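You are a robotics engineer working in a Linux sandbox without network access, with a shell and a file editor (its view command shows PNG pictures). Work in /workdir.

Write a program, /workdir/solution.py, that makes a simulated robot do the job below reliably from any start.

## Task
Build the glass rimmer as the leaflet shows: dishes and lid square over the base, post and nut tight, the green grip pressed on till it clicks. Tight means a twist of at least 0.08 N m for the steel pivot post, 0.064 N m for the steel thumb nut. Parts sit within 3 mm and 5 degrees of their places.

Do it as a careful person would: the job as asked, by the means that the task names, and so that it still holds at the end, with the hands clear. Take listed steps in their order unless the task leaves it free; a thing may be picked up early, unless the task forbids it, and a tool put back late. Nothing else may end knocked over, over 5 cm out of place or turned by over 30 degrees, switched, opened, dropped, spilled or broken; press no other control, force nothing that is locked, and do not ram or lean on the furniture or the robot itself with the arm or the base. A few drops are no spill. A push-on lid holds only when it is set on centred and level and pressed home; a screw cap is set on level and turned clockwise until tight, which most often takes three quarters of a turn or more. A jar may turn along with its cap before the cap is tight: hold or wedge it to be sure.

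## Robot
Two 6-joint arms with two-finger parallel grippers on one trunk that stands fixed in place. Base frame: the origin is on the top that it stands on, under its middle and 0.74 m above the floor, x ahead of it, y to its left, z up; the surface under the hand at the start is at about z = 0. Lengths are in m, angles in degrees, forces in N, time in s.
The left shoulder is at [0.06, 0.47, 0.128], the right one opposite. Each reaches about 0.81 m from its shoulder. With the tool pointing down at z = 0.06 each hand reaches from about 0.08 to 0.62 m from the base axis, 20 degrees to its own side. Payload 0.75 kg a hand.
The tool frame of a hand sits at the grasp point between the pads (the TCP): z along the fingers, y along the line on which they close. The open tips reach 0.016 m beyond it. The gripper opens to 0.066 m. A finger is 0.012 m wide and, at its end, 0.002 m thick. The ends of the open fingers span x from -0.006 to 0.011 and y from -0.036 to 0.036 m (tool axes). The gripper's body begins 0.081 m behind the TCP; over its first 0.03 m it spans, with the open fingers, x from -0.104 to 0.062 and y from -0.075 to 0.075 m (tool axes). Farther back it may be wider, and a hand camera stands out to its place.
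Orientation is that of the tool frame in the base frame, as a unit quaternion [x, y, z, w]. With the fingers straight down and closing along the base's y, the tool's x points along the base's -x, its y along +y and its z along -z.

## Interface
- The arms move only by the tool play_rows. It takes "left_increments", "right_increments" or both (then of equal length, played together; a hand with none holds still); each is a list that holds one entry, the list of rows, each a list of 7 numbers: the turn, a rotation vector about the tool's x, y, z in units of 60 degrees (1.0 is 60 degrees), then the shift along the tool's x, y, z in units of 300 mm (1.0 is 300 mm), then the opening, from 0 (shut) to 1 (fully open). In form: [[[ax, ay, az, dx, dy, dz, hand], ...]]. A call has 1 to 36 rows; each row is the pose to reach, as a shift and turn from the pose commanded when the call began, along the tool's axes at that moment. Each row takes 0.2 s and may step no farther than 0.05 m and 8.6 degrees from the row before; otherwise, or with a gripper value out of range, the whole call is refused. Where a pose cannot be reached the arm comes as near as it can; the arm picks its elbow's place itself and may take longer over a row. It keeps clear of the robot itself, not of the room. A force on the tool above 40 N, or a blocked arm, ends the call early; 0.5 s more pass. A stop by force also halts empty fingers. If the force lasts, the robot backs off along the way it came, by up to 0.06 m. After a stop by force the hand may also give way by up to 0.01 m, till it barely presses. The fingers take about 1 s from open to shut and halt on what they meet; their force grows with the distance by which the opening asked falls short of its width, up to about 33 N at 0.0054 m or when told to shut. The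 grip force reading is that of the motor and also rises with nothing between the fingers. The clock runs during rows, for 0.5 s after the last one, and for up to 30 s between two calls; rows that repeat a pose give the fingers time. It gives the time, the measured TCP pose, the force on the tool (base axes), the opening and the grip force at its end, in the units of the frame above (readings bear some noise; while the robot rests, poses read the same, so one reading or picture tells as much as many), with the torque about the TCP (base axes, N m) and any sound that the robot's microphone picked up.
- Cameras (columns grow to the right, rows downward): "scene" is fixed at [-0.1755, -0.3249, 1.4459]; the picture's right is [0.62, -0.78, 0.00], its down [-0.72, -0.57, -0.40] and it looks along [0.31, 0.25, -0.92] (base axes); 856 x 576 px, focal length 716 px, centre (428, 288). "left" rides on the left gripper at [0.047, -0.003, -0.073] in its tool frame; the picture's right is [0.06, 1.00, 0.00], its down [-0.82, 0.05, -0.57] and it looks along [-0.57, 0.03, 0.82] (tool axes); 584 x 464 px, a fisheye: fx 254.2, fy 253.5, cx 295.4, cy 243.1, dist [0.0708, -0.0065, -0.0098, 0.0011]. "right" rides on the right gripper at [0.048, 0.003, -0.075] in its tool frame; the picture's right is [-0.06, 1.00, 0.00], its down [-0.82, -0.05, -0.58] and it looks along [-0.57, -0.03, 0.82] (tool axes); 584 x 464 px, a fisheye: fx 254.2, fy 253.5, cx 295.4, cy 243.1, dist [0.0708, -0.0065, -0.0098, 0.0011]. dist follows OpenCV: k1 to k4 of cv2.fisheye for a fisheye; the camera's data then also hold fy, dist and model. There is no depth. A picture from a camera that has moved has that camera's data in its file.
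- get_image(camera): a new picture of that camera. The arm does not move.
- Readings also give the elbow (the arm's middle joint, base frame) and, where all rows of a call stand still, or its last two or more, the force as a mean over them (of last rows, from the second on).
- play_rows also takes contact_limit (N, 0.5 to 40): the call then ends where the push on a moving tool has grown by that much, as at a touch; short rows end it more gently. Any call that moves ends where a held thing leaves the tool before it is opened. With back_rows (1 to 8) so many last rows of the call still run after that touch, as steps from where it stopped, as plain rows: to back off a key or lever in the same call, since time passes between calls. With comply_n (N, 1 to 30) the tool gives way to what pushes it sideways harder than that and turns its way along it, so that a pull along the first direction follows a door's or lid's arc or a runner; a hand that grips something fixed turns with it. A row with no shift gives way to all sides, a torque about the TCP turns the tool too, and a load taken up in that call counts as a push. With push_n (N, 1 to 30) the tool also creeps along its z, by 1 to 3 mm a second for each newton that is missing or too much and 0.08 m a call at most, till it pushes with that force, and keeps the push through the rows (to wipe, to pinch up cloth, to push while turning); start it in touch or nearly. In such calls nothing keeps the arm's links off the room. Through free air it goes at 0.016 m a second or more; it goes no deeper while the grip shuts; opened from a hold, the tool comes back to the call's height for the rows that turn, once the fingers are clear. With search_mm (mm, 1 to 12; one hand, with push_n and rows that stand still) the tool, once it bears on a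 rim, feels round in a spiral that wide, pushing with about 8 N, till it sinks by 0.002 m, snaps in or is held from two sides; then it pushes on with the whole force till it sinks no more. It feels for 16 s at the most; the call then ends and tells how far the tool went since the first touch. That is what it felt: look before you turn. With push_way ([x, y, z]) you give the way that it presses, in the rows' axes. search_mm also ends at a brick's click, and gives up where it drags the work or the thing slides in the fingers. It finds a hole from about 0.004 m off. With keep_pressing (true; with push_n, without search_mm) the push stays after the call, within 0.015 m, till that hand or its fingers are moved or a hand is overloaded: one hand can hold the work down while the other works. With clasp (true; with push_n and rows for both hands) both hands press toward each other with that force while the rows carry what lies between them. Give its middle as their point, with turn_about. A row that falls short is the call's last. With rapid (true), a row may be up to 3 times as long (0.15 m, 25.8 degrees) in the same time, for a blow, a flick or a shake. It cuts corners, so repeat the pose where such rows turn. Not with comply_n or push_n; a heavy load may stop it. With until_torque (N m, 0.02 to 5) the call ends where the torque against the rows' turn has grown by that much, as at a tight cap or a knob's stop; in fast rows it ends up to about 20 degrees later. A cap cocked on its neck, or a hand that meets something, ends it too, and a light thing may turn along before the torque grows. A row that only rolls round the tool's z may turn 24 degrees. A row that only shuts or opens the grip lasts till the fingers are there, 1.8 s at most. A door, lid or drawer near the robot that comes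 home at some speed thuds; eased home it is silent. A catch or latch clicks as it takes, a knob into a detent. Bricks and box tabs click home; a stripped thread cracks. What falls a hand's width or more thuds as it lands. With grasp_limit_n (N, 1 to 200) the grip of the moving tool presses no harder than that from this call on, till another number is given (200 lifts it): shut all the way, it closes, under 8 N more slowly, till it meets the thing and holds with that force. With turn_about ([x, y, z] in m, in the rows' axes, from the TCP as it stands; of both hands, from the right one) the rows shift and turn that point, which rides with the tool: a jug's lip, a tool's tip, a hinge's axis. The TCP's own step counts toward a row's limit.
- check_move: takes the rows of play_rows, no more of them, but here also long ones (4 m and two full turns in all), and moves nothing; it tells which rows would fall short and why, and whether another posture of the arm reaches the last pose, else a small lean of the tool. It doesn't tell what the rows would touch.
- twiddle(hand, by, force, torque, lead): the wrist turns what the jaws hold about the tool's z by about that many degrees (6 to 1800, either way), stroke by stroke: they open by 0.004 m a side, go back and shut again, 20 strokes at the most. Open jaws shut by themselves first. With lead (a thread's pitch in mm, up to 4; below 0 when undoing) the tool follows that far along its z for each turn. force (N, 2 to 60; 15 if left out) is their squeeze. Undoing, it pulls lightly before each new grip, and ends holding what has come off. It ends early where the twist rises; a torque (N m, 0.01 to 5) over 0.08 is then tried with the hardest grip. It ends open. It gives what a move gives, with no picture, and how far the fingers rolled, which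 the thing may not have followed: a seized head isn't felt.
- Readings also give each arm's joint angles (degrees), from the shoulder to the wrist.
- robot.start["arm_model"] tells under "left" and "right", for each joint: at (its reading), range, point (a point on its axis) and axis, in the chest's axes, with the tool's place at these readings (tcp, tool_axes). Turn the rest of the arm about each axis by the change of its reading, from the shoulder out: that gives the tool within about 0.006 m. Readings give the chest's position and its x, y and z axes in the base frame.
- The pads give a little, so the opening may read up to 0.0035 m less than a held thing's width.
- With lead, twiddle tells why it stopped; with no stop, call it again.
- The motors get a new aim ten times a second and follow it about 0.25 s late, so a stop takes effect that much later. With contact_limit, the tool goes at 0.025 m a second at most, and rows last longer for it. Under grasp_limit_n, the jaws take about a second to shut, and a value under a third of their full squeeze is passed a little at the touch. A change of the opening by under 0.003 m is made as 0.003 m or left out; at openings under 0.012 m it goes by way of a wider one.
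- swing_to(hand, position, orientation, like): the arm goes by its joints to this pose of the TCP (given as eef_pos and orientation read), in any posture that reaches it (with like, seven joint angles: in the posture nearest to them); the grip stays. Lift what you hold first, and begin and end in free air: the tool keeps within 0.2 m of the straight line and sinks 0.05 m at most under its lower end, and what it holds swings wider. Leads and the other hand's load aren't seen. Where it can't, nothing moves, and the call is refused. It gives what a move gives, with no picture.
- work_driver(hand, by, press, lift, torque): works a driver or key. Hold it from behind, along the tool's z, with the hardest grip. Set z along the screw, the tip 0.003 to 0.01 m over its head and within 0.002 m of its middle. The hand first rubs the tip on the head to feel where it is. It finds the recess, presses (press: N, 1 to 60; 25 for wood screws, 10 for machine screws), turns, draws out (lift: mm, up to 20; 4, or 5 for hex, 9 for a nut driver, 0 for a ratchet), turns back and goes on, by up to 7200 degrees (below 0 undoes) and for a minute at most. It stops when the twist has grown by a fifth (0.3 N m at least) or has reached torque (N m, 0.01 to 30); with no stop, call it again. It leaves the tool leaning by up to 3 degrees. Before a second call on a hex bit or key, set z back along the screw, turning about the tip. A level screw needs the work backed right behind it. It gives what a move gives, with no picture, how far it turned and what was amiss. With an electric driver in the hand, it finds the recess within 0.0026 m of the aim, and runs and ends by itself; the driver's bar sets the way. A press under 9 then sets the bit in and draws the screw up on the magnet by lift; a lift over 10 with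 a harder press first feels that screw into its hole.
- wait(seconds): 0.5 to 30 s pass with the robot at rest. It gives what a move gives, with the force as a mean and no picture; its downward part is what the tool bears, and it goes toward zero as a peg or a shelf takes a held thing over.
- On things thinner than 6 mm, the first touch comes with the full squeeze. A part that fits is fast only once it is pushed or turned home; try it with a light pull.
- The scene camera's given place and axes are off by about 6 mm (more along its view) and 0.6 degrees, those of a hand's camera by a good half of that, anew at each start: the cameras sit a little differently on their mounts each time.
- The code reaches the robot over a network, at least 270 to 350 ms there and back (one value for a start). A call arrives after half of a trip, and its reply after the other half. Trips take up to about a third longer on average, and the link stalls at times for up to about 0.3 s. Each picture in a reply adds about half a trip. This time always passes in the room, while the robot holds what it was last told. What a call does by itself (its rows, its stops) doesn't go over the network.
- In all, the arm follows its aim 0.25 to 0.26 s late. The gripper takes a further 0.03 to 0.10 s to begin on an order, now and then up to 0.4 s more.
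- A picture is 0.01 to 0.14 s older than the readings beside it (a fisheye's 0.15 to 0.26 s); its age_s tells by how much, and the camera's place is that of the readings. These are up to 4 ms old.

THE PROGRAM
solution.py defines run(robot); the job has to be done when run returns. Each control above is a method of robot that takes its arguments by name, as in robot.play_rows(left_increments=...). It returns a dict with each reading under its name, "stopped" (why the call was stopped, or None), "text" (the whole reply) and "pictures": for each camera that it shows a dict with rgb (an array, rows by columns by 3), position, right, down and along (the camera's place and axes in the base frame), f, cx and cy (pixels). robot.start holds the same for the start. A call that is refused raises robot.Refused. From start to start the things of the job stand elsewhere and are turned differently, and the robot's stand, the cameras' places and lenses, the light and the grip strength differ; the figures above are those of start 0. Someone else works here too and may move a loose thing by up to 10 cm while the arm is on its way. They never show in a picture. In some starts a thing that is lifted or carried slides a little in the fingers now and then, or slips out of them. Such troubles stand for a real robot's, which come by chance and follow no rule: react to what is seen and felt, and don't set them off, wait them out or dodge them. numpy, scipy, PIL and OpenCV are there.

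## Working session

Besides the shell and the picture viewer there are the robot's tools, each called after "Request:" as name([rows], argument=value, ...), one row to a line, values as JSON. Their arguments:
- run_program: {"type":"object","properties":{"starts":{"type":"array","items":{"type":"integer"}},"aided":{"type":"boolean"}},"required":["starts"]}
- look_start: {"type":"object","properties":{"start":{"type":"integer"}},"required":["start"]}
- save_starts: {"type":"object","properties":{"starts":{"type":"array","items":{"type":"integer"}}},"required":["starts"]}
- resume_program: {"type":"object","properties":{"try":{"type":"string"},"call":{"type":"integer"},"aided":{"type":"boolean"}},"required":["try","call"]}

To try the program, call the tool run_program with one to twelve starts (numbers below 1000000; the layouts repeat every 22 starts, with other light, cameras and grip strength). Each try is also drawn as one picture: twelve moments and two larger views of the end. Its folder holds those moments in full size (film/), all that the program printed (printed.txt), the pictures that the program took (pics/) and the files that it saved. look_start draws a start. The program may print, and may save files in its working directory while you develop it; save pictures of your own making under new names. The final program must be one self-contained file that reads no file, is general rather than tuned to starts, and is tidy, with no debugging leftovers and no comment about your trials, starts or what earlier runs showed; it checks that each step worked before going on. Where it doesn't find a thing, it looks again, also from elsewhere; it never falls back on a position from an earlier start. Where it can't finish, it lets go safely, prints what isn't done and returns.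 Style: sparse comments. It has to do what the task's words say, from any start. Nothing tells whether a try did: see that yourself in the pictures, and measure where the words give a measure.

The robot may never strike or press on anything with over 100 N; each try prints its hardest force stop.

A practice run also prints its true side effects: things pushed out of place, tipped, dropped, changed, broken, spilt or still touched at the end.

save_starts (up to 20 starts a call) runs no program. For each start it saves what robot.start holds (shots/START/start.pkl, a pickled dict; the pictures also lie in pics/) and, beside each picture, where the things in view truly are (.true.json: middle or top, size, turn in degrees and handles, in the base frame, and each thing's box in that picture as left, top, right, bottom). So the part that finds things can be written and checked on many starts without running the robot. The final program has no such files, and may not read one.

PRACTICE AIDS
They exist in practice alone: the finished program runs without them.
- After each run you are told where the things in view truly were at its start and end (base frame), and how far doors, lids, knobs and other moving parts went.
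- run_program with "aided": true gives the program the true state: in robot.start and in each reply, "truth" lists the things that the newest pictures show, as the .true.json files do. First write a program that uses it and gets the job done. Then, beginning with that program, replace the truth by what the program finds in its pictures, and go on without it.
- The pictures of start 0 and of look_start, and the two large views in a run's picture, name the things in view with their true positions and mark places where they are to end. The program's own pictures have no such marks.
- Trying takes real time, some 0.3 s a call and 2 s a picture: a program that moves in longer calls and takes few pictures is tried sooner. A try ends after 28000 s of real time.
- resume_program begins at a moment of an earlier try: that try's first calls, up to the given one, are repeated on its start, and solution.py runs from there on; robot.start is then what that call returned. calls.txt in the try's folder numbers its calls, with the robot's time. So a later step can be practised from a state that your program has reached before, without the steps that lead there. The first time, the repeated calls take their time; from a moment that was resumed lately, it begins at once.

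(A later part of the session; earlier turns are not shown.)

```bash
cd /workdir && cat src/c_shapes.py src/d_arm.py src/e_map.py
```

```text
# ---------------------------------------------------------------- the gripper and the parts

FULL = 0.066
TIP = np.array([0.003, 0, 0.016])
BLADE = [(-0.002, 0, 0.016), (0.008, 0, 0.016), (0.008, 0.002, 0.016), (-0.027, 0.007, -0.053),
         (0.0185, 0.0052, -0.039), (0.0185, 0.026, -0.039)]
KNUCKLE = [(x, y, z) for y in (0.006, 0.027) for x, z in ((0.0215, -0.041), (0.026, -0.046), (0.026, -0.056), (0.0185, -0.039))]
CARRIAGE = [(x, y, z) for x in (-0.024, 0.021) for y in (0.007, 0.027) for z in (-0.051, -0.08)]


def finger_shape(width):
    s = Shape()
    for side in (1, -1):
        at = lambda x, y, z: (x, side * (y + width / 2), z)
        s.line(at(-0.00254, 0.0002, 0.014), at(-0.02403, 0.00621, -0.045), 24)
        s.line(at(0.00846, 0.00267, 0.014), at(0.01244, 0.01156, -0.006), 16)
        s.line(at(-0.001, 0, 0.016), at(0.007, 0, 0.016), 8)
    return s


def gripper_mask(shot, tool, width):
    mask = np.zeros(shot.rgb.shape[:2], np.uint8)
    pieces = [(np.array(p) + (0, width / 2, 0)) * (1, side, 1) for p in (BLADE, KNUCKLE, CARRIAGE) for side in (1, -1)]
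    t = np.linspace(0, 1, 9)[:, None, None, None]
    for p in pieces:
        uv = shot.project(apply(tool, (p[:, None] * t + p[None] * (1 - t)).reshape(-1, 3)))
        cv2.fillConvexPoly(mask, cv2.convexHull(np.rint(uv).astype(np.int32)), 1)
    v, u = np.indices(mask.shape)
    mask[(np.hypot(u - shot.centre[0], v - shot.centre[1]) > 290) | (v > shot.centre[1] + 175)] = 1
    return cv2.dilate(mask, cv2.getStructuringElement(cv2.MORPH_ELLIPSE, (7, 7)))


RIM, ARM_LENGTH, EYE = 0.06, 0.082, 0.0145
PIVOT = np.array([ARM_LENGTH, 0, 0])


def eye_shape(height):
    s = Shape().tube(ARM_LENGTH, 0.0075, EYE, 0, height).tube(0.065, 0, 0.0088, 0, height)
    for z in (0, height):
        s.circle(ARM_LENGTH, EYE, z, 26, 1.5, (-138, 138)).circle(ARM_LENGTH, 0.0075, z, 14, 0.7)
        for y in (-0.009, 0.009):
            s.line((RIM, y, z), (0.07, y, z), 4)
    return s


def dish_shape():
    s = eye_shape(0.01).tube(0, 0.057, RIM, 0, 0.022, 4).tube(0, 0, RIM, 0, 0.003)
    return s.circle(0, RIM, 0.022, 90).circle(0, 0.057, 0.022, 50, 0.6).circle(0, 0.0597, 0, 70, 1, (12, 348))


def lid_shape():
    s = eye_shape(0.006).tube(0, 0, RIM, 0, 0.0035).tube(0, 0, 0.0108, 0.004, 0.014, 3, 0.5)
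    s.tube(0, 0, 0.0048, 0.014, 0.025, 3, 0.5).circle(0, 0.0042, 0.0255, 8, 0.5)
    s.circle(0, 0.0108, 0.014, 16, 0.5).circle(0, 0.0108, 0.0035, 16, 0.5)
    return s.circle(0, RIM, 0.0035, 90, 1, (12, 348)).circle(0, RIM, 0, 70, 1, (12, 348))


def base_shape():
    s = Shape().circle(0, RIM, 0.026, 90).circle(0, 0.0573, 0.026, 40, 0.5).circle(0, 0.0595, 0, 70, 1, (24, 336))
    s.circle(0, 0.0569, 0.0074, 40, 0.4)
    half, end, corner = 0.019, 0.1, 0.015
    for z in (0, 0.006):
        for side in (-1, 1):
            s.line((RIM, side * half, z), (end - corner, side * half, z), 8)
            s.circle(end - corner, corner, z, 7, 1, (0, 90 * side), side * (half - corner))
        s.line((end, corner - half, z), (end, half - corner, z), 3)
    s.tube(0.081, 0, 0.0185, 0, 0.006).tube(0.068, 0, 0.0185, 0, 0.006)
    return s.tube(0, 0.0573, RIM, 0, 0.026, 4).tube(0, 0, RIM, 0, 0.006)


def stud_shape():
    return Shape().tube(0, 0, 0.004, 0.006, 0.0168, 4).circle(0, 0.0035, 0.0173, 10)


def post_shape():
    s = Shape().tube(0, 0, 0.012, 0, 0.0197, 4, 0.5).circle(0, 0.0119, 0, 20, 0.5).circle(0, 0.0119, 0.0197, 30)
    s.tube(0, 0, 0.0069, 0.02, 0.0922, 14, 0.6).circle(0, 0.0069, 0.02, 12).circle(0, 0.0069, 0.0922, 20)
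    return s.tube(0, 0, 0.004, 0.093, 0.106, 4).circle(0, 0.0036, 0.1067, 12)


def ring_shape(top, bottom, bore, height, n, low=1.0):
    s = Shape().circle(0, top, height, n).circle(0, bottom, 0, n, low)
    s.tube(0, bore, min(top, bottom), 0, height, 3 * (top - bottom < 0.001), low).tube(0, bore, top, 0.8 * height, height)
    return s.circle(0, bore, height, n // 2).circle(0, bore, 0, n // 2, 0.5) if bore else s


class Part:
    """A part's measures and what is known of its place. Its frame lies at the middle of its underside."""

    def __init__(self, name, shape, radius, height):
        self.name, self.shape, self.radius, self.height = name, shape, radius, height
        self.kind = name.split()[-1]
        self.eyed = self.kind in ("base", "dish", "lid")
        self.pose = self.hold = None
        if self.eyed:
            shape.lug = Shape()
            shape.lug.edges = shape.edges[(shape.edges[:, 0] > RIM + 0.002) & (shape.edges[:, 2] > 0)]


def rimmer_parts():
    spacer = lambda: Part("brass spacer", ring_shape(0.0129, 0.0128, 0.0083, 0.012, 32), 0.013, 0.012)
    dish = lambda colour: Part(f"{colour} dish", dish_shape(), RIM, 0.022)
    return [Part("black base", base_shape().joined(stud_shape(), ARM_LENGTH), RIM, 0.026),
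            Part("steel post", post_shape(), 0.012, 0.107),
            Part("yellow sponge", ring_shape(0.052, 0.0518, 0.026, 0.017, 70), 0.052, 0.017),
            dish("white"), spacer(), dish("pink"), spacer(), dish("red"), spacer(),
            Part("black lid", lid_shape(), RIM, 0.004),
            Part("steel nut", ring_shape(0.0143, 0.0142, 0.004, 0.017, 36, 0.4), 0.015, 0.017),
            Part("green grip", ring_shape(0.0137, 0.0115, 0, 0.0188, 36), 0.014, 0.02)]


# ---------------------------------------------------------------- the arms

class Arm:
    """One soft arm. Poses are true ones: the readings, corrected by what the camera has shown."""

    def __init__(self, robot, side):
        self.robot, self.side = robot, side
        self.chain = Chain(robot.start, side)
        self.errors = np.zeros(16)
        self.mount = None
        self.read(robot.start)
        self.command, self.grip = self.q.copy(), min(1.0, self.width / FULL)
        self.sag = np.array([-0.1, -0.6, -0.1, 0.5, 0, -0.2]) * DEG
        self.play = np.array([0.35, 0.7, 0.35, 0.15, 0.25, 0.25]) * DEG
        self.unsure = np.ones(6, bool)

    def read(self, reply):
        get = lambda key: reply[f"{self.side}_{key}"]
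        self.reading = frame(Rotation.from_quat(get("orientation")).as_matrix(), get("eef_pos"))
        rough = np.array(get("joint angles"))[Chain.JOINTS] * DEG
        fine = self.chain.inverse(self.reading, rough)
        self.q = rough if fine is None or np.abs(fine - rough).max() > DEG else fine
        self.width, self.force, self.reply = get("grip_width"), np.array(get("force")), reply

    def influence(self, q):
        """How offsets, bending under gravity and passing errors change each joint's angle."""
        T, J = self.chain.forward(q)
        moment = lambda back: -(J[2] + np.cross(J[3:].T, -back * T[:3, 2])[:, 2])
        hand, wrist = moment(0.1), moment(0.2)
        load = np.r_[0, (hand[1:3] + wrist[1:3]) / 2, hand[3:5], 0]
        return np.c_[np.eye(6), np.diag(load)[:, 1:5], np.eye(6)]

    def true_joints(self, q):
        return q + self.influence(q) @ self.errors

    def tool(self, q=None):
        return self.chain.forward(self.true_joints(self.q if q is None else q))[0]

    def solve(self, T, guess=None):
        """Joint readings that put the tool at T, or None."""
        if guess is None:
            out = T[:3, 3] - 0.2 * T[:3, 2] - self.chain.points[0]
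            guess = np.array([np.arctan2(out[1], out[0]) * self.chain.axes[0][2], 0.2, 1.5, 0, 1.5, 0])
            guess[5] = rotvec(self.chain.forward(guess)[0][:3, :3].T @ T[:3, :3])[2] * self.chain.spin
            guess = self.chain.inverse(T, guess)
            if guess is None:
                return None
            guess = wrap(guess)
        true = self.chain.inverse(T, guess)
        if true is None:
            return None
        q = true - self.influence(true - self.influence(true) @ self.errors) @ self.errors
        inside = (q > self.chain.limits[:, 0] + 3 * DEG).all() and (q < self.chain.limits[:, 1] - 3 * DEG).all()
        return q if inside and q[4] > 12 * DEG and abs(q[3]) < 80 * DEG else None

    def send(self, commands, **options):
        """Plays joint commands as rows of the tool. Returns why it stopped early, if it did."""
        poses, last = [], self.command
        for c in commands:
            step = gap(self.chain.forward(last)[0], self.chain.forward(c)[0])
            n = int(max(norm(step[:3]) / 0.045, norm(step[3:]) / (8.2 * DEG))) + 1
            poses += [last + (c - last) * (k + 1) / n for k in range(n)]
            last = c
        for i in range(0, len(poses), 36):
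            origin, rows = inv(self.chain.forward(self.command)[0]), []
            for c in poses[i:i + 36]:
                D = origin @ self.chain.forward(c)[0]
                rows.append([float(v) for v in (*rotvec(D[:3, :3]) / DEG / 60, *D[:3, 3] / 0.3, self.grip)])
            self.read(self.robot.play_rows(**{f"{self.side}_increments": [rows]}, **options))
            self.command = c
            if self.reply["stopped"]:
                self.lose_command()
                return self.reply["stopped"]
        return None

    def roll(self, angle, step=23 * DEG, **options):
        """Turns the last joint alone to that reading."""
        n = int(abs(angle - self.command[5]) / step) + 1
        turns = np.linspace(0, angle - self.command[5], n + 1)[1:] * self.chain.spin / DEG / 60
        self.read(self.robot.play_rows(**{f"{self.side}_increments": [[[0, 0, float(a), 0, 0, 0, self.grip] for a in turns]]}, **options))
        self.command = np.r_[self.command[:5], angle]
        if self.reply["stopped"]:
            self.lose_command()
        return self.reply["stopped"]

    def lose_command(self):
        self.command = self.q.copy()
        self.unsure[:] = True

    def follow(self, path, **options):
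        """Leads each joint along the path by as much as its friction makes it trail."""
        lead, last, commands = self.command - self.q, self.q, []
        way, run = np.zeros(6), np.zeros(6)
        while len(commands) < len(path) or np.abs(wanted - lead).max() > 1e-4:
            q = path[min(len(commands), len(path) - 1)]
            moving = np.abs(q - last) > 0.002 * DEG
            run = np.where(moving & (np.sign(q - last) != way), 0, run) + np.abs(q - last)
            way = np.where(moving, np.sign(q - last), way)
            wanted = np.where(way != 0, self.sag + way * self.play, lead)
            lead = lead + np.clip(wanted - lead, -0.35 * DEG, 0.35 * DEG)
            commands.append(q + lead)
            last = q
        before = self.q
        stopped = self.send(commands, **options)
        return stopped, way * ((np.abs(self.q - before) > 0.15 * DEG) & (run > 0.15 * DEG))

    def learn(self, way):
        surprise = np.clip(self.command - self.q - self.sag - way * self.play, -2 * DEG, 2 * DEG) * np.abs(way)
        self.sag += surprise * np.where(self.unsure, 0.9, 0.4)
        self.play = np.clip(self.play + 0.15 * way * surprise * ~self.unsure, 0.05 * DEG, 1.1 * DEG)
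        self.unsure &= way == 0

    def line(self, goal, speed, point=(0, 0, 0)):
        """Joint readings that take a point which rides with the tool straight to the goal."""
        end = self.solve(goal)
        if end is None:
            raise Trouble(f"the {self.side} arm can't reach {np.round(goal[:3, 3], 2)}")
        start, begin = self.tool(), self.q
        n = int(1.5 * max(norm(goal[:3, 3] - start[:3, 3]) / (0.2 * speed), np.abs(end - begin).max() / (7.5 * DEG))) + 3
        path = []
        for t in (1 - np.cos(np.linspace(0, np.pi, n + 1)[1:-1])) / 2:
            guess = begin + t * (end - begin)
            R, at = self.tool(guess)[:3, :3], (1 - t) * apply(start, point) + t * apply(goal, point)
            q = self.solve(frame(R, at - R @ point), guess)
            path.append(guess if q is None else q)
        return path + [end]

    def move(self, goal, speed=0.2, point=(0, 0, 0)):
        for _ in range(3):
            stopped, way = self.follow(self.line(goal, speed, point))
            miss = gap(self.tool(), goal)
            if stopped:
                raise Trouble(f"the {self.side} arm was stopped: {stopped}")
            if norm(miss[:3]) < 0.025 and norm(miss[3:]) < 6 * DEG:
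                return self.learn(way)
        raise Trouble(f"the {self.side} arm doesn't get to {np.round(goal[:3, 3], 2)}")

    def settle(self, goal, across=0.0007, height=0.0015, lean=0.8 * DEG, tries=8):
        """Closes the last millimetres, moving as few joints as will do, since each one sticks and slips."""
        scale = np.array([across, across, height, lean, lean, lean])
        jitter = np.array([0.05, 0.15, 0.2, 0.2, 0.15, 0.2]) * DEG
        creep = np.zeros(6)
        for _ in range(tries):
            T, J = self.chain.forward(self.true_joints(self.q))
            miss, J = gap(T, goal) / scale, J / scale[:, None]
            if max(norm(miss[:2]), abs(miss[2]), norm(miss[3:5]), abs(miss[5])) < 1:
                return True
            plans = []
            for code in range(1, 64):
                use = np.array([code >> j & 1 for j in range(6)], bool)
                step = np.zeros(6)
                step[use] = np.linalg.lstsq(J[:, use], miss, rcond=None)[0]
                plans.append((norm(miss - J @ step) ** 2 + norm(J[:, use] * jitter[use]) ** 2, code, step))
            step = min(plans)[2]
            way, before = np.sign(step), self.q
            lead = self.sag + way * (self.play - 0.05 * DEG)
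            held = self.command - self.q
            lead = np.where((creep == way) & (way * (held - lead) > -np.abs(step)), held - 0.5 * step + way * 0.05 * DEG, lead)
            target = np.where(way != 0, self.q + step + lead, self.command)
            n = int(np.clip(np.abs(target - self.command).max() / (0.3 * DEG), 2, 8))
            begin = self.command
            if self.send([begin + (target - begin) * np.sin(np.pi / 2 * (k + 1) / n) for k in range(n)]):
                return False
            moved = way * (self.q - before) > 0.1 * DEG
            creep = way * ~moved
            self.learn(way * moved)
        return False

    def open(self, width, rows=None):
        change = abs(width - self.width)
        self.grip = float(np.clip(width / FULL, 0, 1))
        self.send([self.command] * (rows or int(2 + 5 * change / FULL)))

    def picture(self):
        return self.robot.get_image(camera=self.side)["pictures"][self.side]


# ---------------------------------------------------------------- where things are

class Map:
    """A Kalman filter over the errors of both arms and the poses of the parts."""

    PASSING = np.array([0.1, 0.1, 0.15, 0.25, 0.25, 0.25]) * DEG

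    def __init__(self, arms, parts):
        self.arms, self.parts = arms, parts
        for i, arm in enumerate(arms):
            arm.slot = np.arange(19) + 19 * i
        for i, part in enumerate(parts):
            part.slot = np.arange(6) + 19 * len(arms) + 6 * i
        doubt = np.r_[np.array([1.3, 1.2, 1, 2.5, 2, 2.8]) * DEG, [0.03] * 4, self.PASSING, [0.3 * DEG] * 3]
        self.P = np.diag(np.r_[np.tile(doubt, len(arms)), np.ones(6 * len(parts))] ** 2)
        self.last = {a.side: a.q for a in arms}

    def fit_mount(self, arm, picture):
        """Finds how the camera sits on the hand from the outline of the open fingers."""
        shot, shape = Shot(picture), finger_shape(arm.width)
        shot.pose = inv(arm.reading) @ shot.pose
        moves = np.pad(lattice((0.012, 0.0015), (0.009, 0.0015), (0.015, 0.0015)), ((0, 0), (0, 3)))
        rough = frame(None, moves[sweep(shot, shape, np.eye(4), moves, 2).argmax(), :3])
        fit = search(shot, shape, rough, np.diag([0.003] * 3 + [0.004] * 3) ** 2)
        arm.nominal, arm.mount = shot.pose, inv(fit.pose) @ shot.pose
        return fit.score > 0.75

    def shoot(self, arm):
        for _ in range(4):
            shot, before = Shot(arm.picture()), arm.reading
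            arm.reading = shot.pose @ inv(arm.nominal)
            moved = gap(before, arm.reading)
            if norm(moved[:3]) < 0.0006 and norm(moved[3:]) < 0.25 * DEG:
                break
        q = arm.chain.inverse(arm.reading, arm.q)
        arm.q = arm.q if q is None else q
        kept = 0.98 * np.exp(-norm(arm.q - self.last[arm.side]) / (120 * DEG))
        self.last[arm.side], i = arm.q, arm.slot[10:16]
        arm.errors[10:] *= kept
        self.P[i] *= kept
        self.P[:, i] *= kept
        self.P[i, i] += (1 - kept ** 2) * self.PASSING ** 2
        shot.arm, shot.pose = arm, arm.tool() @ arm.mount
        shot.hidden = gripper_mask(shot, arm.tool(), arm.width)
        return shot

    def put(self, part, pose, doubt):
        part.pose, i = pose, part.slot
        self.P[i], self.P[:, i] = 0, 0
        self.P[i, i] = np.square(doubt)

    def loosen(self, part, doubt):
        i = part.slot
        self.P[i, i] += np.square(doubt)

    def link(self, arm, point, part=None):
        """How each unknown moves a thing at this point as the arm's camera sees it."""
        T, J = arm.chain.forward(arm.true_joints(arm.q))
        mount = np.vstack([np.cross(T[:3, :3].T, T[:3, 3] - apply(T, TIP)).T, T[:3, :3]])
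        twist = np.c_[J @ arm.influence(arm.q), mount]
        twist[:3] += np.cross(twist[3:].T, point - T[:3, 3]).T
        H = np.zeros((6, len(self.P)))
        H[:, arm.slot] = -twist
        if part is not None:
            H[:, part.slot] = np.eye(6)
        return H

    def doubt(self, arm, part):
        H = self.link(arm, part.pose[:3, 3], part)
        return 1.5 * H @ self.P @ H.T + np.diag([0.0012] * 3 + [1.2 * DEG] * 3) ** 2

    def absorb(self, shot, part, fit):
        """Takes in a fit of the part. Edges are never quite true, least of all for a small thing's distance."""
        H = self.link(shot.arm, part.pose[:3, 3], part)
        ray = fit.pose[:3, 3] - shot.pose[:3, 3]
        size = max(part.radius, 0.3 * part.height)
        floor = np.diag([0.0002] * 3 + [0.0035 * norm(ray) / size] * 3) ** 2
        floor[:3, :3] += np.outer(ray, ray) * (0.4 * norm(ray) / (size * shot.focal[0])) ** 2
        soften = np.linalg.inv(np.eye(6) + fit.information @ floor)
        information = soften @ fit.information
        evidence = soften @ (fit.information @ gap(part.pose, fit.pose) + fit.pull)
        gain = self.P @ H.T @ np.linalg.inv(np.eye(6) + information @ H @ self.P @ H.T)
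        self.P = self.P - gain @ information @ H @ self.P
        self.P = (self.P + self.P.T) / 2
        self.shift(gain @ evidence)
        shot.pose = shot.arm.tool() @ shot.arm.mount

    def shift(self, step):
        for arm in self.arms:
            d = step[arm.slot]
            arm.errors += d[:16]
            arm.mount = turned(arm.mount, d[16:], TIP)
        for part in self.parts:
            if part.pose is not None:
                d = step[part.slot]
                part.pose = nudged(part.pose, d)


def search(shot, shape, T, doubt, blockers=(), starts=2):
    """Tries the shape all over the range of doubt round T and refines the best guesses."""
    spread, axes = np.linalg.eigh(doubt[:3, :3])
    pixel = norm(T[:3, 3] - shot.pose[:3, 3]) / shot.focal[0]
    reach = np.clip(3 * np.sqrt(spread), 1e-5, 0.03)
    step = max(2.5 * pixel, (reach.prod() / 250) ** (1 / 3))
    moves = lattice(*[(r, step) if r > step / 2 else (0, 1) for r in reach]) @ axes.T
    support = sweep(shot, shape, T, np.pad(moves, ((0, 0), (0, 3))), float(np.clip(round(0.7 * step / pixel), 2, 5)), blockers)
    fits = []
    for _ in range(starts):
        i = support.argmax()
        if support[i] >= 0:
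            fits.append(refine(shot, shape, shifted(T, moves[i]), doubt, T, blockers, 2, (2.5, 1.4, 0.8)))
            support[np.linalg.norm(moves - moves[i], axis=1) < max(1.5 * step, 6 * pixel)] = -1
    fit = max(fits, key=lambda f: f.worth)
    if shape.lug and doubt[5, 5] > (2 * DEG) ** 2:
        spins = lattice((min(np.pi, 3 * doubt[5, 5] ** 0.5), 2 * DEG)) * fit.pose[:3, 2]
        best = spins[sweep(shot, shape.lug, fit.pose, np.c_[0 * spins, spins], 2, blockers).argmax()]
        fits = fit, refine(shot, shape, nudged(fit.pose, np.r_[0, 0, 0, best]), doubt, T, blockers, 2, (2.5, 1.4, 0.8))
        fit = max(fits, key=lambda f: f.worth)
    fit = refine(shot, shape, fit.pose, doubt, T, blockers, 1.2)
    return refine(shot, shape, fit.pose, doubt, T, blockers)
```

```bash
cd /workdir && cat build.sh tmp/dev.py tmp/job0.py tmp/job1.py
```

```text
#!/bin/bash
# build.sh experiment.py [checkpoint.pkl]
cd /workdir
cat src/*.py tmp/dev.py $1 > solution.py
if [ -n "$2" ]; then echo "RESUME='$(base64 -w0 $2)'" >> solution.py; else echo "RESUME=None" >> solution.py; fi
python -c "import solution" && echo built

# ---- development harness
import pickle, io, base64, time, traceback, zlib
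np.set_printoptions(precision=1,suppress=True,linewidth=200)
NAMES={'black rimmer base':'black base','steel pivot post':'steel post','yellow sponge ring':'yellow sponge','white salt dish':'white dish','pink sugar dish':'pink dish','red spice dish':'red dish','black rimmer lid':'black lid','steel thumb nut':'steel nut','green lid grip':'green grip','brass spacer':'brass spacer'}
def tpose(x):
    p=np.array(x['centre'],float)
    if x['size'][0]>.15: p=p-heading(x['yaw']*DEG)*(x['size'][0]/2-.06)
    p[2]-=x['size'][2]/2
    if not x.get('tilt'): p[2]=x['foot_top_z'][0]
    return upright(p,x.get('yaw',0)*DEG)
class Tap:
    def __init__(s,r):
        s.r=r;s.start=r.start;s.Refused=r.Refused;s.n=0;s.f=open('log.txt','w');s.truth=r.start.get('truth');s.clock=0;s.pics=0
        s.shots=open('shots.pkl','wb');s.last={a:b for a,b in r.start.items() if a not in('text','pictures','truth')};pickle.dump(dict(r.start),s.shots)
    def say(s,*a):
        print(f'[{s.n} {s.clock:.0f}s p{s.pics}]',*a,file=s.f,flush=True)
    def __getattr__(s,name):
        def call(**k):
            try: r=getattr(s.r,name)(**k)
            except s.r.Refused as e:
                s.say('REFUSED',name,e);raise
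            s.n+=name!='check_move';s.clock=r.get('clock',s.clock);s.pics+=name=='get_image'
            if r.get('truth'): s.truth=r['truth']
            if name=='get_image': pickle.dump(dict(n=s.n,side=k['camera'],pic=dict(r['pictures'][k['camera']]),last=s.last,truth=r.get('truth')),s.shots);s.shots.flush()
            elif 'clock' in r: s.last={a:b for a,b in r.items() if a not in('text','pictures','truth')}
            known=('clock','left_','right_','chest','left joints allow','right joints allow')
            extra=[l for l in r.get('text','').split('\n') if l and not l.startswith(known)]
            if name!='get_image' and (r.get('stopped') or name!='play_rows' or len(extra)>0): s.say('  >',name,{a:b for a,b in k.items() if 'incr' not in a},' | '.join(extra)[:600])
            return r
        return call
TAP=None
def say(*a): TAP.say(*a)
def show(T): return f'{np.round(T[:3,3]*1e3,1)} yaw {yaw_of(T)/DEG:.1f} z {np.round(T[:2,2]/DEG,1)}'
def showg(g): return f'{np.round(g[:3]*1e3,1)}mm {np.round(g[3:]/DEG,1)}deg'
def true(part):
    L=[x for x in TAP.truth or [] if NAMES.get(x['name'])==part.name]
    return min(L,key=lambda x:norm(np.array(x['centre'])-part.pose[:3,3])) if L else None
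def showt(part):
    x=true(part);return 'unseen' if x is None else f"{np.round(tpose(x)[:3,3]*1e3)} yaw {x.get('yaw')} tilt {x.get('tilt')}"
class _P(pickle.Pickler):
    def persistent_id(s,o):
        if o is TAP: return 'robot'
        if isinstance(o,type) and globals().get(o.__name__) is o and o.__module__==Tap.__module__: return o.__name__
class _U(pickle.Unpickler):
    def persistent_load(s,k): return TAP if k=='robot' else globals()[k]
def checkpoint(job,name):
    b=io.BytesIO();_P(b).dump((TAP.n,job));open(f'ck_{name}_{TAP.n}.pkl','wb').write(zlib.compress(b.getvalue()));say('== checkpoint',name)
def snap(shot,items,name):
    im=(255*(shot.rgb[...,::-1]/255.)**.7).astype(np.uint8);im=cv2.resize(im,None,fx=2,fy=2,interpolation=cv2.INTER_CUBIC)
    for k,(shape,T,bl) in enumerate(items):
        keep,rows,uv,n=visible_edges(shot,shape,T,bl)
        for p in uv[keep]: cv2.circle(im,tuple(np.rint(((p+.5)*2-.5)*8).astype(int).tolist()),7,[(0,255,0),(255,0,255),(255,255,0)][k%3],-1,cv2.LINE_AA,3)
    cv2.imwrite(f'o{TAP.n:04d}_{name}.jpg',im[::-1,::-1],[1,88])
def run(robot):
    global TAP
    TAP=Tap(robot)
    try:
        job=None
        if RESUME: TAP.n,job=_U(io.BytesIO(zlib.decompress(base64.b64decode(RESUME)))).load()
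        main(TAP,job)
    except Exception as e:
        say(traceback.format_exc());print('EXC',repr(e)[:200])

HOME=upright([0.282,0,0],np.pi)
class Job:
    def __init__(s,robot):
        s.robot=robot
        s.left,s.right=s.arms=[Arm(robot,h) for h in('left','right')]
        s.parts=rimmer_parts();s.base,s.post=s.parts[:2];s.map=Map(s.arms,s.parts);s.done=[]
        for a in s.arms: say('mount',s.map.fit_mount(a,robot.start['pictures'][a.side]))
        T=[x for x in robot.start['truth'] if x['name'] in NAMES]
        for p in s.parts:
            for x in T:
                if NAMES[x['name']]==p.name:
                    T.remove(x);s.map.put(p,tpose(x),[.003,.003,.0002,.002,.002,.05] if p is s.base else [.003,.003,.002,.12 if x['tilt'] else .005,.12 if x['tilt'] else .005,.05]);break
    def look(s,arm,*parts,held=None,blockers=()):
        shot=s.map.shoot(arm);items=[];blockers=list(blockers)
        if held:
            T=arm.tool()@held.hold;R=arm.tool()[:3,:3];B=np.kron(np.eye(2),R)
            f=search(shot,held.shape,T,B@np.diag(np.square([.002,.0005,.002,.02,.08,.08]))@B.T)
            say(' held',held.name,f'{f.score:.2f} {f.seen:.2f}','change',showg(gap(held.hold,inv(arm.tool())@f.pose)),'now',show(f.pose),'TRUE',showt(held))
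            if f.score>.4: held.hold=inv(arm.tool())@f.pose
            held.pose=arm.tool()@held.hold;blockers.append((held.shape,held.pose));items.append((held.shape,held.pose,()))
        for p in parts:
            f=search(shot,p.shape,p.pose,s.map.doubt(arm,p),blockers);g=gap(p.pose,f.pose)
            if f.score<.47 or f.worth<f.score-.03:
                f2=search(shot,p.shape,p.pose,s.map.doubt(arm,p)+np.diag([.008,.008,0,0,0,.15])**2,blockers)
                if f2.score>max(.47,f.score+.04): say('  moved',f'{f.score:.2f}');f=f2;g=gap(p.pose,f.pose);s.map.loosen(p,[.008,.008,0,0,0,.15])
            if f.score>.42: s.map.absorb(shot,p,f)
            say(' look',arm.side,p.name,f'{f.score:.2f} {f.seen:.2f}','innov',showg(g),'now',show(p.pose),'TRUE',showt(p))
            items.append((p.shape,p.pose,blockers))
        if held: held.pose=arm.tool()@held.hold;items[0]=(held.shape,held.pose,())
        snap(shot,items,arm.side);return shot
    def park(s,arm):
        sg=1 if arm is s.left else -1
        T=arm.tool();arm.move(shifted(T,EZ*max(.01,.19-T[2,3])),.1);arm.move(down([.3,.28*sg,.2]))
    def calibrate(s,arm):
        sg=1 if arm is s.left else -1
        c=s.base.pose[:3,3]
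        for yaw,z in((-.8,.15),(.9,.08),(-2.2,.07)):
            arm.move(down(c+EZ*z-heading(yaw*sg)*.04,yaw*sg));s.look(arm,s.base)
    def go(s,arm,T,speed=.05,**k):
        arm.move(T,speed);ok=arm.settle(T,**k);say('  go',ok,showg(gap(T,arm.tool())))
def pinch(pose,a,flip,z,lean=0):
    yaw=yaw_of(pose)+a+flip*np.pi/2
    return down(apply(pose,heading(a)*.0586+EZ*z),yaw,lean)@frame(None,-TIP)
def grasp_of(part,yaw):
    P=part.pose
    if part.kind=='sponge': return P@down(heading(yaw-yaw_of(P)+np.pi/2)*.039+EZ*.008,yaw-yaw_of(P))@frame(None,-TIP)
    if part.eyed: return P@down(PIVOT+EZ*.0015,np.pi)@frame(None,-TIP)
    if part.kind=='nut': return P@down(EZ*.005,yaw-yaw_of(P))@frame(None,[-.001,0,-.016])
    return P@down(EZ*.003,yaw-yaw_of(P))@frame(None,-TIP)
def pick(J,arm,part,yaw=0,force=None):
    arm.open(.045)
    G=grasp_of(part,yaw);arm.move(shifted(G,EZ*(.17-G[2,3])));J.look(arm,part)
    arm.move(shifted(grasp_of(part,yaw),EZ*.03),.08);J.look(arm,part)
    J.go(arm,grasp_of(part,yaw),across=.001);J.look(arm,part)
    part.hold=inv(arm.tool())@part.pose;arm.grip=0
    arm.send([arm.command]*4,grasp_limit_n=force or 200);say('width',arm.width,arm.reply[arm.side+'_finger_force'],'hold',show(part.hold))
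    J.look(arm,held=part);arm.move(shifted(arm.tool(),EZ*.04),.04);J.look(arm,held=part)
    arm.move(shifted(arm.tool(),EZ*(.17-arm.tool()[2,3])),.1);checkpoint(J,'held')
def thread(J,arm,part,z):
    base,post=J.base,J.post;bl=[(p.shape,p.pose) for p in J.done]
    def aim(h):
        at=post.pose[:3,3]*[1,1,0]+EZ*h;yaw=yaw_of(base.pose)
        if part.eyed: return upright(at-heading(yaw)*ARM_LENGTH,yaw)@inv(part.hold)
        T=upright(at)@inv(part.hold);return turned(T,-EZ*yaw_of(T@frame(rot(EY*np.pi))),at)
    see=lambda:J.look(arm,post,base,held=part,blockers=bl)
    arm.move(aim(.135),.15);see()
    J.go(arm,aim(.119));see()
    J.go(arm,aim(.105),.03);see()
    J.go(arm,aim(.104),.03);see()
    checkpoint(J,'tip')
    h=max(.088,z);arm.follow(arm.line(aim(h),.02));say('pushed',showg(gap(aim(h),arm.tool())),arm.force);see()
    if gap(aim(h),arm.tool())[2]>.008: say('STUCK');raise Trouble()
    if z<.075: arm.follow(arm.line(aim(z+.008),.04));say('down',showg(gap(aim(z+.008),arm.tool())),arm.force);see()
    J.go(arm,aim(z+.001),.02);see();say(arm.force)
    arm.open(.04);J.map.put(part,part.pose,[.002,.002,.002,.02,.02,.04]);J.look(arm,part,post,base,blockers=bl)
    arm.move(shifted(arm.tool(),EZ*(.16-arm.tool()[2,3])),.06);J.look(arm,part,post,base,blockers=bl);say(true(part));J.done.append(part);checkpoint(J,'placed')
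```

```bash
cd /workdir && cat tmp/x2.py tmp/x3.py tmp/feas.py; cat tmp/l.sh tmp/m.py; ls runs; ls start0/pics
```

```text
def main(robot,J):
    if J is None:
        J=Job(robot);L,R=J.arms
        J.park(L);J.calibrate(R);J.park(R);J.calibrate(L)
        for a in J.arms: say(a.errors[:10]/DEG)
        checkpoint(J,'cal')
    L,R=J.arms;base=J.base
    a=-np.pi/2
    best=None
    for flip in(1,-1):
        q0,q1=L.solve(pinch(base.pose,a,flip,.013)),L.solve(pinch(HOME,a,flip,.013))
        if q0 is not None and q1 is not None and(best is None or abs(q0[5]-q1[5])<best[0]): best=abs(q0[5]-q1[5]),flip
    flip=best[1];L.open(.024)
    L.move(shifted(pinch(base.pose,a,flip,.013),EZ*.04));J.look(L,base)
    J.go(L,pinch(base.pose,a,flip,.013),across=.0015);L.open(0,5);say('width',L.width,L.reply['left_finger_force'])
    hold=inv(L.tool())@base.pose
    L.move(shifted(HOME@inv(hold),EZ*.001),.06,hold[:3,3]);say(showg(gap(HOME,L.tool()@hold)),L.force)
    J.map.put(base,upright((L.tool()@hold)[:3,3]*[1,1,0],yaw_of(L.tool()@hold)),[.004,.004,.0002,.002,.002,.05])
    L.open(.024);L.move(shifted(L.tool(),EZ*.05),.05);J.look(L,base)
    L.move(down([.27,0,.11],-.3));J.look(L,base)
    checkpoint(J,'home')
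    J.park(L);R.move(down([.25,0,.11],.3));J.look(R,base)
    post=J.post;R.open(.04)
    p=post.pose[:3,3]
    R.move(down([.3,-.2,.2]));R.move(down(p+[-.0,0,.17],.3));J.look(R,post)
    R.move(down(post.pose[:3,3]+[0,0,.135],.3),.05);J.look(R,post)
    J.go(R,down(post.pose[:3,3]+[0,0,.085],.3));J.look(R,post)
    J.go(R,down(post.pose[:3,3]+[0,0,.085],.3))
    post.hold=inv(R.tool())@post.pose;R.open(0,5);say('width',R.width,R.reply['right_finger_force'])
    J.look(R,held=post)
    R.move(shifted(R.tool(),EZ*.05),.03);say(R.force);J.look(R,held=post)
    R.move(shifted(R.tool(),EZ*.03));checkpoint(J,'postheld')

    tip=apply(base.pose,[-.005,-.005,.007]);G=down(tip,-135*DEG+np.pi/2*0,35*DEG)@frame(None,-TIP)
    G=turned(G,G[:3,2]*np.pi,tip)
    L.open(0);say(L.solve(G)/DEG)
    L.move(shifted(G,EZ*.08));L.move(shifted(G,EZ*.012),.06);say(L.force)
    L.follow(L.line(shifted(G,-EZ*.008),.02));say('press',showg(gap(G,L.tool())),L.force)
    J.map.loosen(base,[.002,.002,0,0,0,.02])
    R.move(shifted(R.tool(),EZ*.02));R.move(down([.2,-.1,.19]))
    checkpoint(J,'pressed')
    def aim(z):
        target=upright(apply(base.pose,PIVOT+EZ*z));T=R.tool()
        now=T@post.hold;T=turned(T,swing(now[:3,2],EZ),now[:3,3]);T=turned(T,-EZ*wrap(yaw_of(T@frame(rot(EY*np.pi)))),now[:3,3]);return shifted(T,target[:3,3]-now[:3,3])
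    R.move(aim(.05),.08);J.look(R,base,held=post)
    J.go(R,aim(.024));J.look(R,base,held=post)
    J.go(R,aim(.022));J.look(R,base,held=post)
    checkpoint(J,'above')
    G=aim(.008);stopped,_=R.follow(R.line(G,.02));say(stopped,'at',show(R.tool()@post.hold),R.force,R.reply['right_wrist_torque'])
    J.look(R,base,held=post)
    checkpoint(J,'on')
def main(robot,J):
    L,R=J.arms;base=J.base;post=J.post;P=J.parts;nut=P[10];lid=P[9];arm=L
    L.chain.spin=-1;R.chain.spin=1
    def st():
        x=true(nut);say('roll %.0f'%(arm.q[5]/DEG),'tz',arm.reply['left_wrist_torque'][2],x['centre'],x['yaw'],x['foot_top_z'][0],'base',true(base)['centre'][:2],[true(p)['yaw'] if true(p) else None for p in(base,P[3],P[5],P[7],lid,post)],arm.width,arm.reply['left_finger_force'])
    high=0
    arm.roll(arm.command[5]-90*DEG);st()
    for k in range(11):
        arm.open(.04,3);arm.roll(160*DEG);say('free',arm.reply['left_wrist_torque'][2],show(arm.tool()))
        T=arm.tool()
        if T[2,3]<.128: J.go(arm,frame(T[:3,:3],np.r_[post.pose[:2,3],.13]),.02)
        arm.grip=0;arm.send([arm.command]*3,grasp_limit_n=12);checkpoint(J,'stroke')
        while arm.command[5]>-150*DEG:
            arm.roll(max(-160*DEG,arm.command[5]-(320 if k<4 else 32 if not high else 10)*DEG))
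            t=arm.reply['left_wrist_torque'][2]
            if t>.17 or high or arm.command[5]<-150*DEG: st()
            if t>.2: high+=1
            if high>=7: checkpoint(J,'tight');return
exec(open('/workdir/tmp/geo.py').read())
import json
def things(st):
    out={}
    for k in (st,st+22):
      for f in glob.glob(f'/workdir/shots/{k}/pics/*.true.json'):
        for x in json.load(open(f))['things']:
            out.setdefault((x['name'],round(x['centre'][0],2),round(x['centre'][1],2)) if 'spacer' in x['name'] else x['name'],x)
      if len(out)>=15: break
    return list(out.values())
if __name__=='__main__':
  class R: start=pickle.load(open('/workdir/shots/0/start.pkl','rb'))
  A={h:Arm(R,h) for h in('left','right')}
  def corner(a,q):
    az=q[0]*a.chain.axes[0][2];d=.3*np.sin(q[1])-.025*np.cos(q[1]);return abs(a.chain.points[0][1]+d*np.sin(az))+.045*abs(np.cos(az))
  for st in range(22):
    s=f'{st:2d}'
    for x in things(st):
        if 'leaflet' in x['name']: s+=f" LF{x['centre'][1]:.3f}"
        if x['name'] in('red spice dish','white salt dish','black rimmer lid'):
            T=true_pose(x);p=apply(T,[.08,0,0]);a=A['left' if p[1]>0 else 'right'];d=p-a.chain.points[0]
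            qs=[a.solve(down([p[0],p[1],z],yaw_of(T)+np.pi)) for z in(.03,.08)]
            s+=f" | {x['name'][:3]} ({p[0]:.2f},{p[1]:.2f}) r{norm(d[:2]):.2f} rel{wrap(yaw_of(T)+np.pi-np.arctan2(d[1],d[0]))/DEG:4.0f} "+(' '.join('none' if q is None else f'{corner(a,q):.2f}' for q in qs) if p[1]>0 else '')
    print(s)
#!/bin/bash
# l.sh run from to [grep]
awk -v a=$2 -v b=$3 '{n=substr($1,2)+0; if(substr($1,1,1)!="[" || (n>=a&&n<=b)) print}' /workdir/runs/$1*/log.txt | grep -E "${4:-.}" | sed -E 's/ [0-9]+s p[0-9]+\]/]/; s/look (left|right) //; s/(steel|brass|black|yellow|green) //; s/  */ /g; s/\[ /[/g; s/\. /  /g; s/  */ /g; s/(mm|deg|innov|change|tilt) ?//g' | cut -c1-${W:-170}
import sys,cv2,numpy as np,glob
# m.py run cols scale [crop x0,y0,x1,y1] names...
run,cols,sc=sys.argv[1],int(sys.argv[2]),float(sys.argv[3]);a=sys.argv[4:]
crop=None
if a and ',' in a[0]: crop=[int(v) for v in a[0].split(',')];a=a[1:]
d=glob.glob(f'/workdir/runs/{run}*')[0]
fs=sorted(glob.glob(d+'/o*.jpg'))
if a: fs=[f for n in a for f in fs if int(f.split('/')[-1][1:5])==int(n)]
ims=[]
for f in fs:
    im=cv2.imread(f)
    if crop: im=im[crop[1]:crop[3],crop[0]:crop[2]]
    im=cv2.resize(im,None,fx=sc,fy=sc,interpolation=cv2.INTER_AREA)
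    cv2.putText(im,f.split('/')[-1][1:-4],(3,14),0,.5,(0,255,255),1);ims.append(im)
while len(ims)%cols: ims.append(ims[0]*0)
cv2.imwrite('/workdir/tmp/a.png',np.vstack([np.hstack(ims[i:i+cols]) for i in range(0,len(ims),cols)]))
002_start1
004_start1
005_start1
006_start1
006_start23
006_start5
007_start1
007_start23
007_start27
007_start9
008_start5
009_start0
009_start10
009_start13
009_start16
009_start17
009_start2
009_start20
009_start3
009_start4
009_start8
010_start17
011_start16
012_start0
012_start10
012_start13
012_start31
012_start4
012_start42
013_start12
014_start12
015_start12
016_start12
017_start12
018_start12
019_start12
020_start12
021_start12
022_start12
023_start12
000_left.json
000_left.png
000_right.json
000_right.png
000_scene.json
000_scene.png
```

View /workdir/start0/pics/000_scene.png

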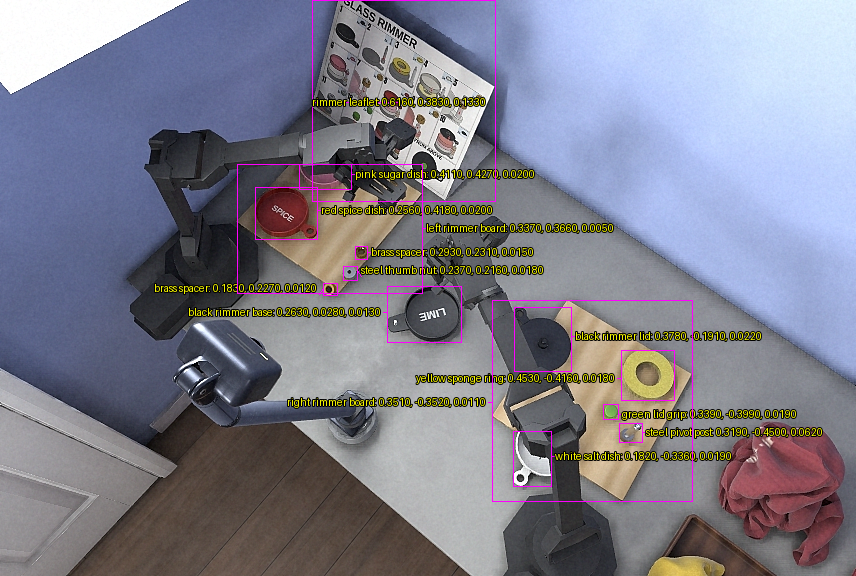

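```bash
cd /workdir && ls runs/021_start12/*.pkl runs/023_start12/*.pkl; tmp/l.sh 021 590 640; tmp/l.sh 023 600 700 | head -50
```

```text
runs/021_start12/ck_held_556.pkl
runs/021_start12/ck_held_603.pkl
runs/021_start12/ck_nutabove_619.pkl
runs/021_start12/ck_nuton_621.pkl
runs/021_start12/ck_placed_588.pkl
runs/021_start12/ck_tip_572.pkl
runs/021_start12/shots.pkl
runs/023_start12/ck_stroke_631.pkl
runs/023_start12/ck_stroke_635.pkl
runs/023_start12/ck_stroke_641.pkl
runs/023_start12/ck_stroke_645.pkl
runs/023_start12/ck_stroke_649.pkl
runs/023_start12/ck_stroke_662.pkl
runs/023_start12/ck_stroke_675.pkl
runs/023_start12/ck_stroke_688.pkl
runs/023_start12/ck_stroke_701.pkl
runs/023_start12/ck_stroke_714.pkl
runs/023_start12/ck_stroke_727.pkl
runs/023_start12/shots.pkl
[593] nut 0.61 1.00 [-3.9 4.3 -1.3][-0 0.1 -0 ]now [394.1 215.2 8.7] yaw 0.0 z [-0 0.] TRUE [396 215 9.] yaw 1.0 0
[595] nut 0.57 1.00 [0.3 0.2 0.1][-0 -0.5 0 ]now [394.3 215.3 8.8] yaw 0.0 z [-0 0.] TRUE [396 215 9.] yaw 1.0 0
[597] go True [-0.3 -0.1 0 ][0 0.2 -0.3]
[598] nut 0.57 1.00 [-0.1 0.2 0.4][-0.2 0.1 0 ]now [394.3 215.5 9 ] yaw 0.0 z [-0 0.] TRUE [396 215 9.] yaw 1.0 0
[599] width 0.029 27.9 hold [0.8 0.1 20.4] yaw 26.4 z [0.1 0 ]
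[600] held nut 0.58 0.78 [0.1 -0.1 -0.7][-0.1 0.4 0 ]now [393.9 215.5 9.5] yaw -0.2 z [0.5 -0.1] TRUE [395 215 9.] yaw 1.0 0
[602] held nut 0.53 0.78 [0 0 0.3][-0.1 0.5 0 ]now [393.1 217 45.3] yaw -0.4 z [1.3 -0.9] TRUE [395 217 46.] yaw 1.0 1
[603] == checkpoint held
[605] held nut 0.55 0.78 [-0.1 -0 -0.3][-0.1 -0.6 0 ]now [208.2 8.5 149 ] yaw -0.2 z [-1.2 -0.7] TRUE [207 9 148.] yaw 1.0 2
[605] moved 0.46
[605] post 0.52 0.52 [-3.7 0.4 0.2][0.5 0.5 -0.2]now [203.8 8 7.7] yaw -2.4 z [0 -0.1] TRUE [204 7 8.] yaw 164.0 0
[605] lid 0.63 0.54 [-2.5 0.1 -0.8][-0.1 0.4 0.4]now [288.5 -2 94.6] yaw 173.4 z [-0.1 0 ] TRUE [286 -2 92.] yaw 173.0 0
[605] base 0.73 0.06 [0.5 0.2 -0.3][-0 -0.2 -0.2]now [291.1 -3.7 -0.1] yaw 173.1 z [-0.1 0 ] TRUE [285 -2 0.] yaw 174.0 0
[611] go True [-0.2 0.1 -1.5][0.2 -0.4 -0 ]
[612] held nut 0.57 0.78 [0.5 -0 -0.4][0.1 0.7 -0.1]now [204.8 8.3 133.7] yaw 0.3 z [0.3 -0.1] TRUE [203 9 132.] yaw 1.0 1
[612] post 0.78 0.13 [0.2 -0.8 -0 ][0.3 0.1 0.2]now [205.8 7.4 7.7] yaw -2.1 z [0 -0.1] TRUE [204 7 8.] yaw 164.0 0
[612] lid 0.63 0.48 [-0.9 -0 0.6][-0.2 0.2 0.3]now [288.4 -2 94.7] yaw 173.4 z [-0.1 0.1] TRUE [286 -2 92.] yaw 173.0 0
[612] base 0.67 0.06 [0.7 0.2 -0.3][0 -0.2 -0.2]now [291.1 -3.7 -0.1] yaw 173.1 z [-0.1 0 ] TRUE [285 -2 0.] yaw 174.0 0
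[614] go True [0.5 -0.1 -1.3][-0.2 -0.3 0.3]
[615] held nut 0.64 0.78 [-0.3 -0 0.3][0.1 -0.4 -0 ]now [206.7 7.3 118.1] yaw 0.5 z [-0.8 0.3] TRUE [204 8 118.] yaw 2.0 1
[615] post 0.00 0.00 [0.9 -3.1 0.5][0.2 0.9 0.7]now [205.9 7.4 7.7] yaw -2.0 z [0 -0.1] TRUE [204 7 8.] yaw 164.0 0
[615] lid 0.63 0.45 [-0.3 0.1 0.5][-0.1 0.4 0.2]now [288.3 -2 94.8] yaw 173.5 z [0 0.1] TRUE [286 -2 92.] yaw 173.0 0
[615] base 0.63 0.08 [0.3 0 -0.4][-0 -0.4 -0.2]now [291.1 -3.8 -0.1] yaw 173.1 z [-0.1 0 ] TRUE [285 -2 0.] yaw 174.0 0
[618] go True [-0.7 0 -0.5][0.2 -0 -0 ]
[619] held nut 0.62 0.78 [-0.1 0 0.1][-0 -0.1 0 ]now [205.5 7.7 117.2] yaw 0.3 z [-0.2 -0.2] TRUE [203 8 116.] yaw 1.0 1
[619] post 0.00 0.00 [0.3 -3 0.3][0.5 0.4 0.8]now [205.9 7.4 7.7] yaw -2.0 z [0 -0.1] TRUE [204 7 8.] yaw 164.0 0
[619] lid 0.61 0.44 [-0.4 -0.1 -0 ][-0.1 -0.1 0.2]now [288.2 -2 94.8] yaw 173.5 z [0 0.1] TRUE [286 -2 92.] yaw 173.0 0
[619] base 0.66 0.07 [-0.1 0.1 -0.4][-0 -0.4 -0.2]now [291.1 -3.8 -0.1] yaw 173.1 z [-0.1 0 ] TRUE [285 -2 0.] yaw 174.0 0
[619] == checkpoint nutabove
[620] pushed [206.6 6.6 109.5] yaw 0.5 z [-0.2 0.4] [1.7 -8.7 10.7]
[621] held nut 0.67 0.78 [0.1 0 -0.2][-0.2 0.6 0.1]now [206.3 6.7 109.1] yaw 0.4 z [0.3 0.4] TRUE [204 7 108.] yaw 1.0 0
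[621] post 0.00 0.00 [-0.1 -2.7 0.2][0.4 -0.1 0.8]now [205.9 7.4 7.7] yaw -2.0 z [0 -0.1] TRUE [204 7 8.] yaw 164.0 0
[621] lid 0.63 0.43 [-1.2 0.1 0.5][-0.1 0.2 0.5]now [288.1 -2 95 ] yaw 173.6 z [0 0.1] TRUE [285 -2 92.] yaw 173.0 0
[621] base 0.67 0.05 [0.3 0.2 -0.4][-0.1 -0.4 -0.2]now [291.1 -3.8 -0.1] yaw 173.1 z [-0.1 0 ] TRUE [285 -2 0.] yaw 174.0 0
[621] == checkpoint nuton
[622] roll -17 tz 0.11 [0.204, 0.007, 0.117] -89.0 0.108 base [0.266, 0.0] [174.0, 174.0, 173.0, 174.0, 173.0, 164.0] 0.029 27.7
[624] free -0.08 [207 8.9 122.2] yaw -8.3 z [0.4 0.3]
[630] go True [-0.6 0.2 0.4][-0 0.2 -0.4]
[631] == checkpoint stroke
[632] roll -159 tz 0.13 [0.204, 0.008, 0.116] -46.0 0.107 base [0.266, 0.0] [173.0, 173.0, 173.0, 174.0, 173.0, 164.0] 0.0295 10.7
[634] free -0.09 [204.4 6.9 128.1] yaw 65.5 z [0.1 0.6]
[635] == checkpoint stroke
[636] roll -159 tz 0.08 [0.203, 0.007, 0.114] -6.0 0.106 base [0.265, 0.0] [173.0, 173.0, 173.0, 174.0, 173.0, 164.0] 0.0288 10.0
[638] free -0.07 [205.2 6.9 127 ] yaw 62.4 z [0.2 0.8]
[640] go True [-0.6 0.2 -0.5][0.2 0.1 0.3]
[641] == checkpoint stroke
[642] roll -159 tz 0.09 [0.202, 0.007, 0.114] 34.0 0.105 base [0.264, 0.0] [173.0, 173.0, 173.0, 174.0, 173.0, 164.0] 0.0295 10.7
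[644] free -0.08 [206.3 5.8 132.8] yaw 17.6 z [0.4 0.5]
[645] == checkpoint stroke
[646] roll -159 tz 0.11 [0.202, 0.008, 0.112] 79.0 0.104 base [0.263, 0.001] [173.0, 173.0, 172.0, 174.0, 173.0, 163.0] 0.0288 10.8
[648] free -0.07 [205.8 7.2 133.3] yaw 48.5 z [0.3 0.7]
[649] == checkpoint stroke
[659] roll -159 tz 0.11 [0.201, 0.008, 0.111] 118.0 0.103 base [0.263, 0.001] [173.0, 173.0, 172.0, 174.0, 173.0, 163.0] 0.029 10.6
[661] free -0.09 [205.5 6 134.2] yaw -16.0 z [0.2 0.2]
[662] == checkpoint stroke
[672] roll -159 tz 0.09 [0.2, 0.01, 0.11] 167.0 0.101 base [0.261, 0.001] [172.0, 172.0, 172.0, 173.0, 172.0, 163.0] 0.0285 10.1
[674] free -0.08 [206.1 6.6 135.5] yaw 20.7 z [0.3 0.4]
[675] == checkpoint stroke
[682] > play_rows {} stopped in row 2 (left hand): the held thing left the tool; the coanded pose is now the measured one
[685] roll -159 tz 0.07 [0.197, -0.001, 0.109] 24.0 0.101 base [0.259, -0.003] [179.0, 179.0, 178.0, 180.0, 179.0, 169.0] 0.0 21.2
[687] free -0.11 [212.1 9.9 135.4] yaw 11.5 z [0.5 0.5]
[688] == checkpoint stroke
[698] roll -160 tz 0.07 [0.187, -0.017, 0.109] 38.0 0.101 base [0.247, -0.001] [-165.0, -164.0, -161.0, -160.0, -160.0, -175.0] 0.0 22.2
[700] free -0.09 [211.8 8.9 134.7] yaw -24.6 z [0.6 0.4]
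```

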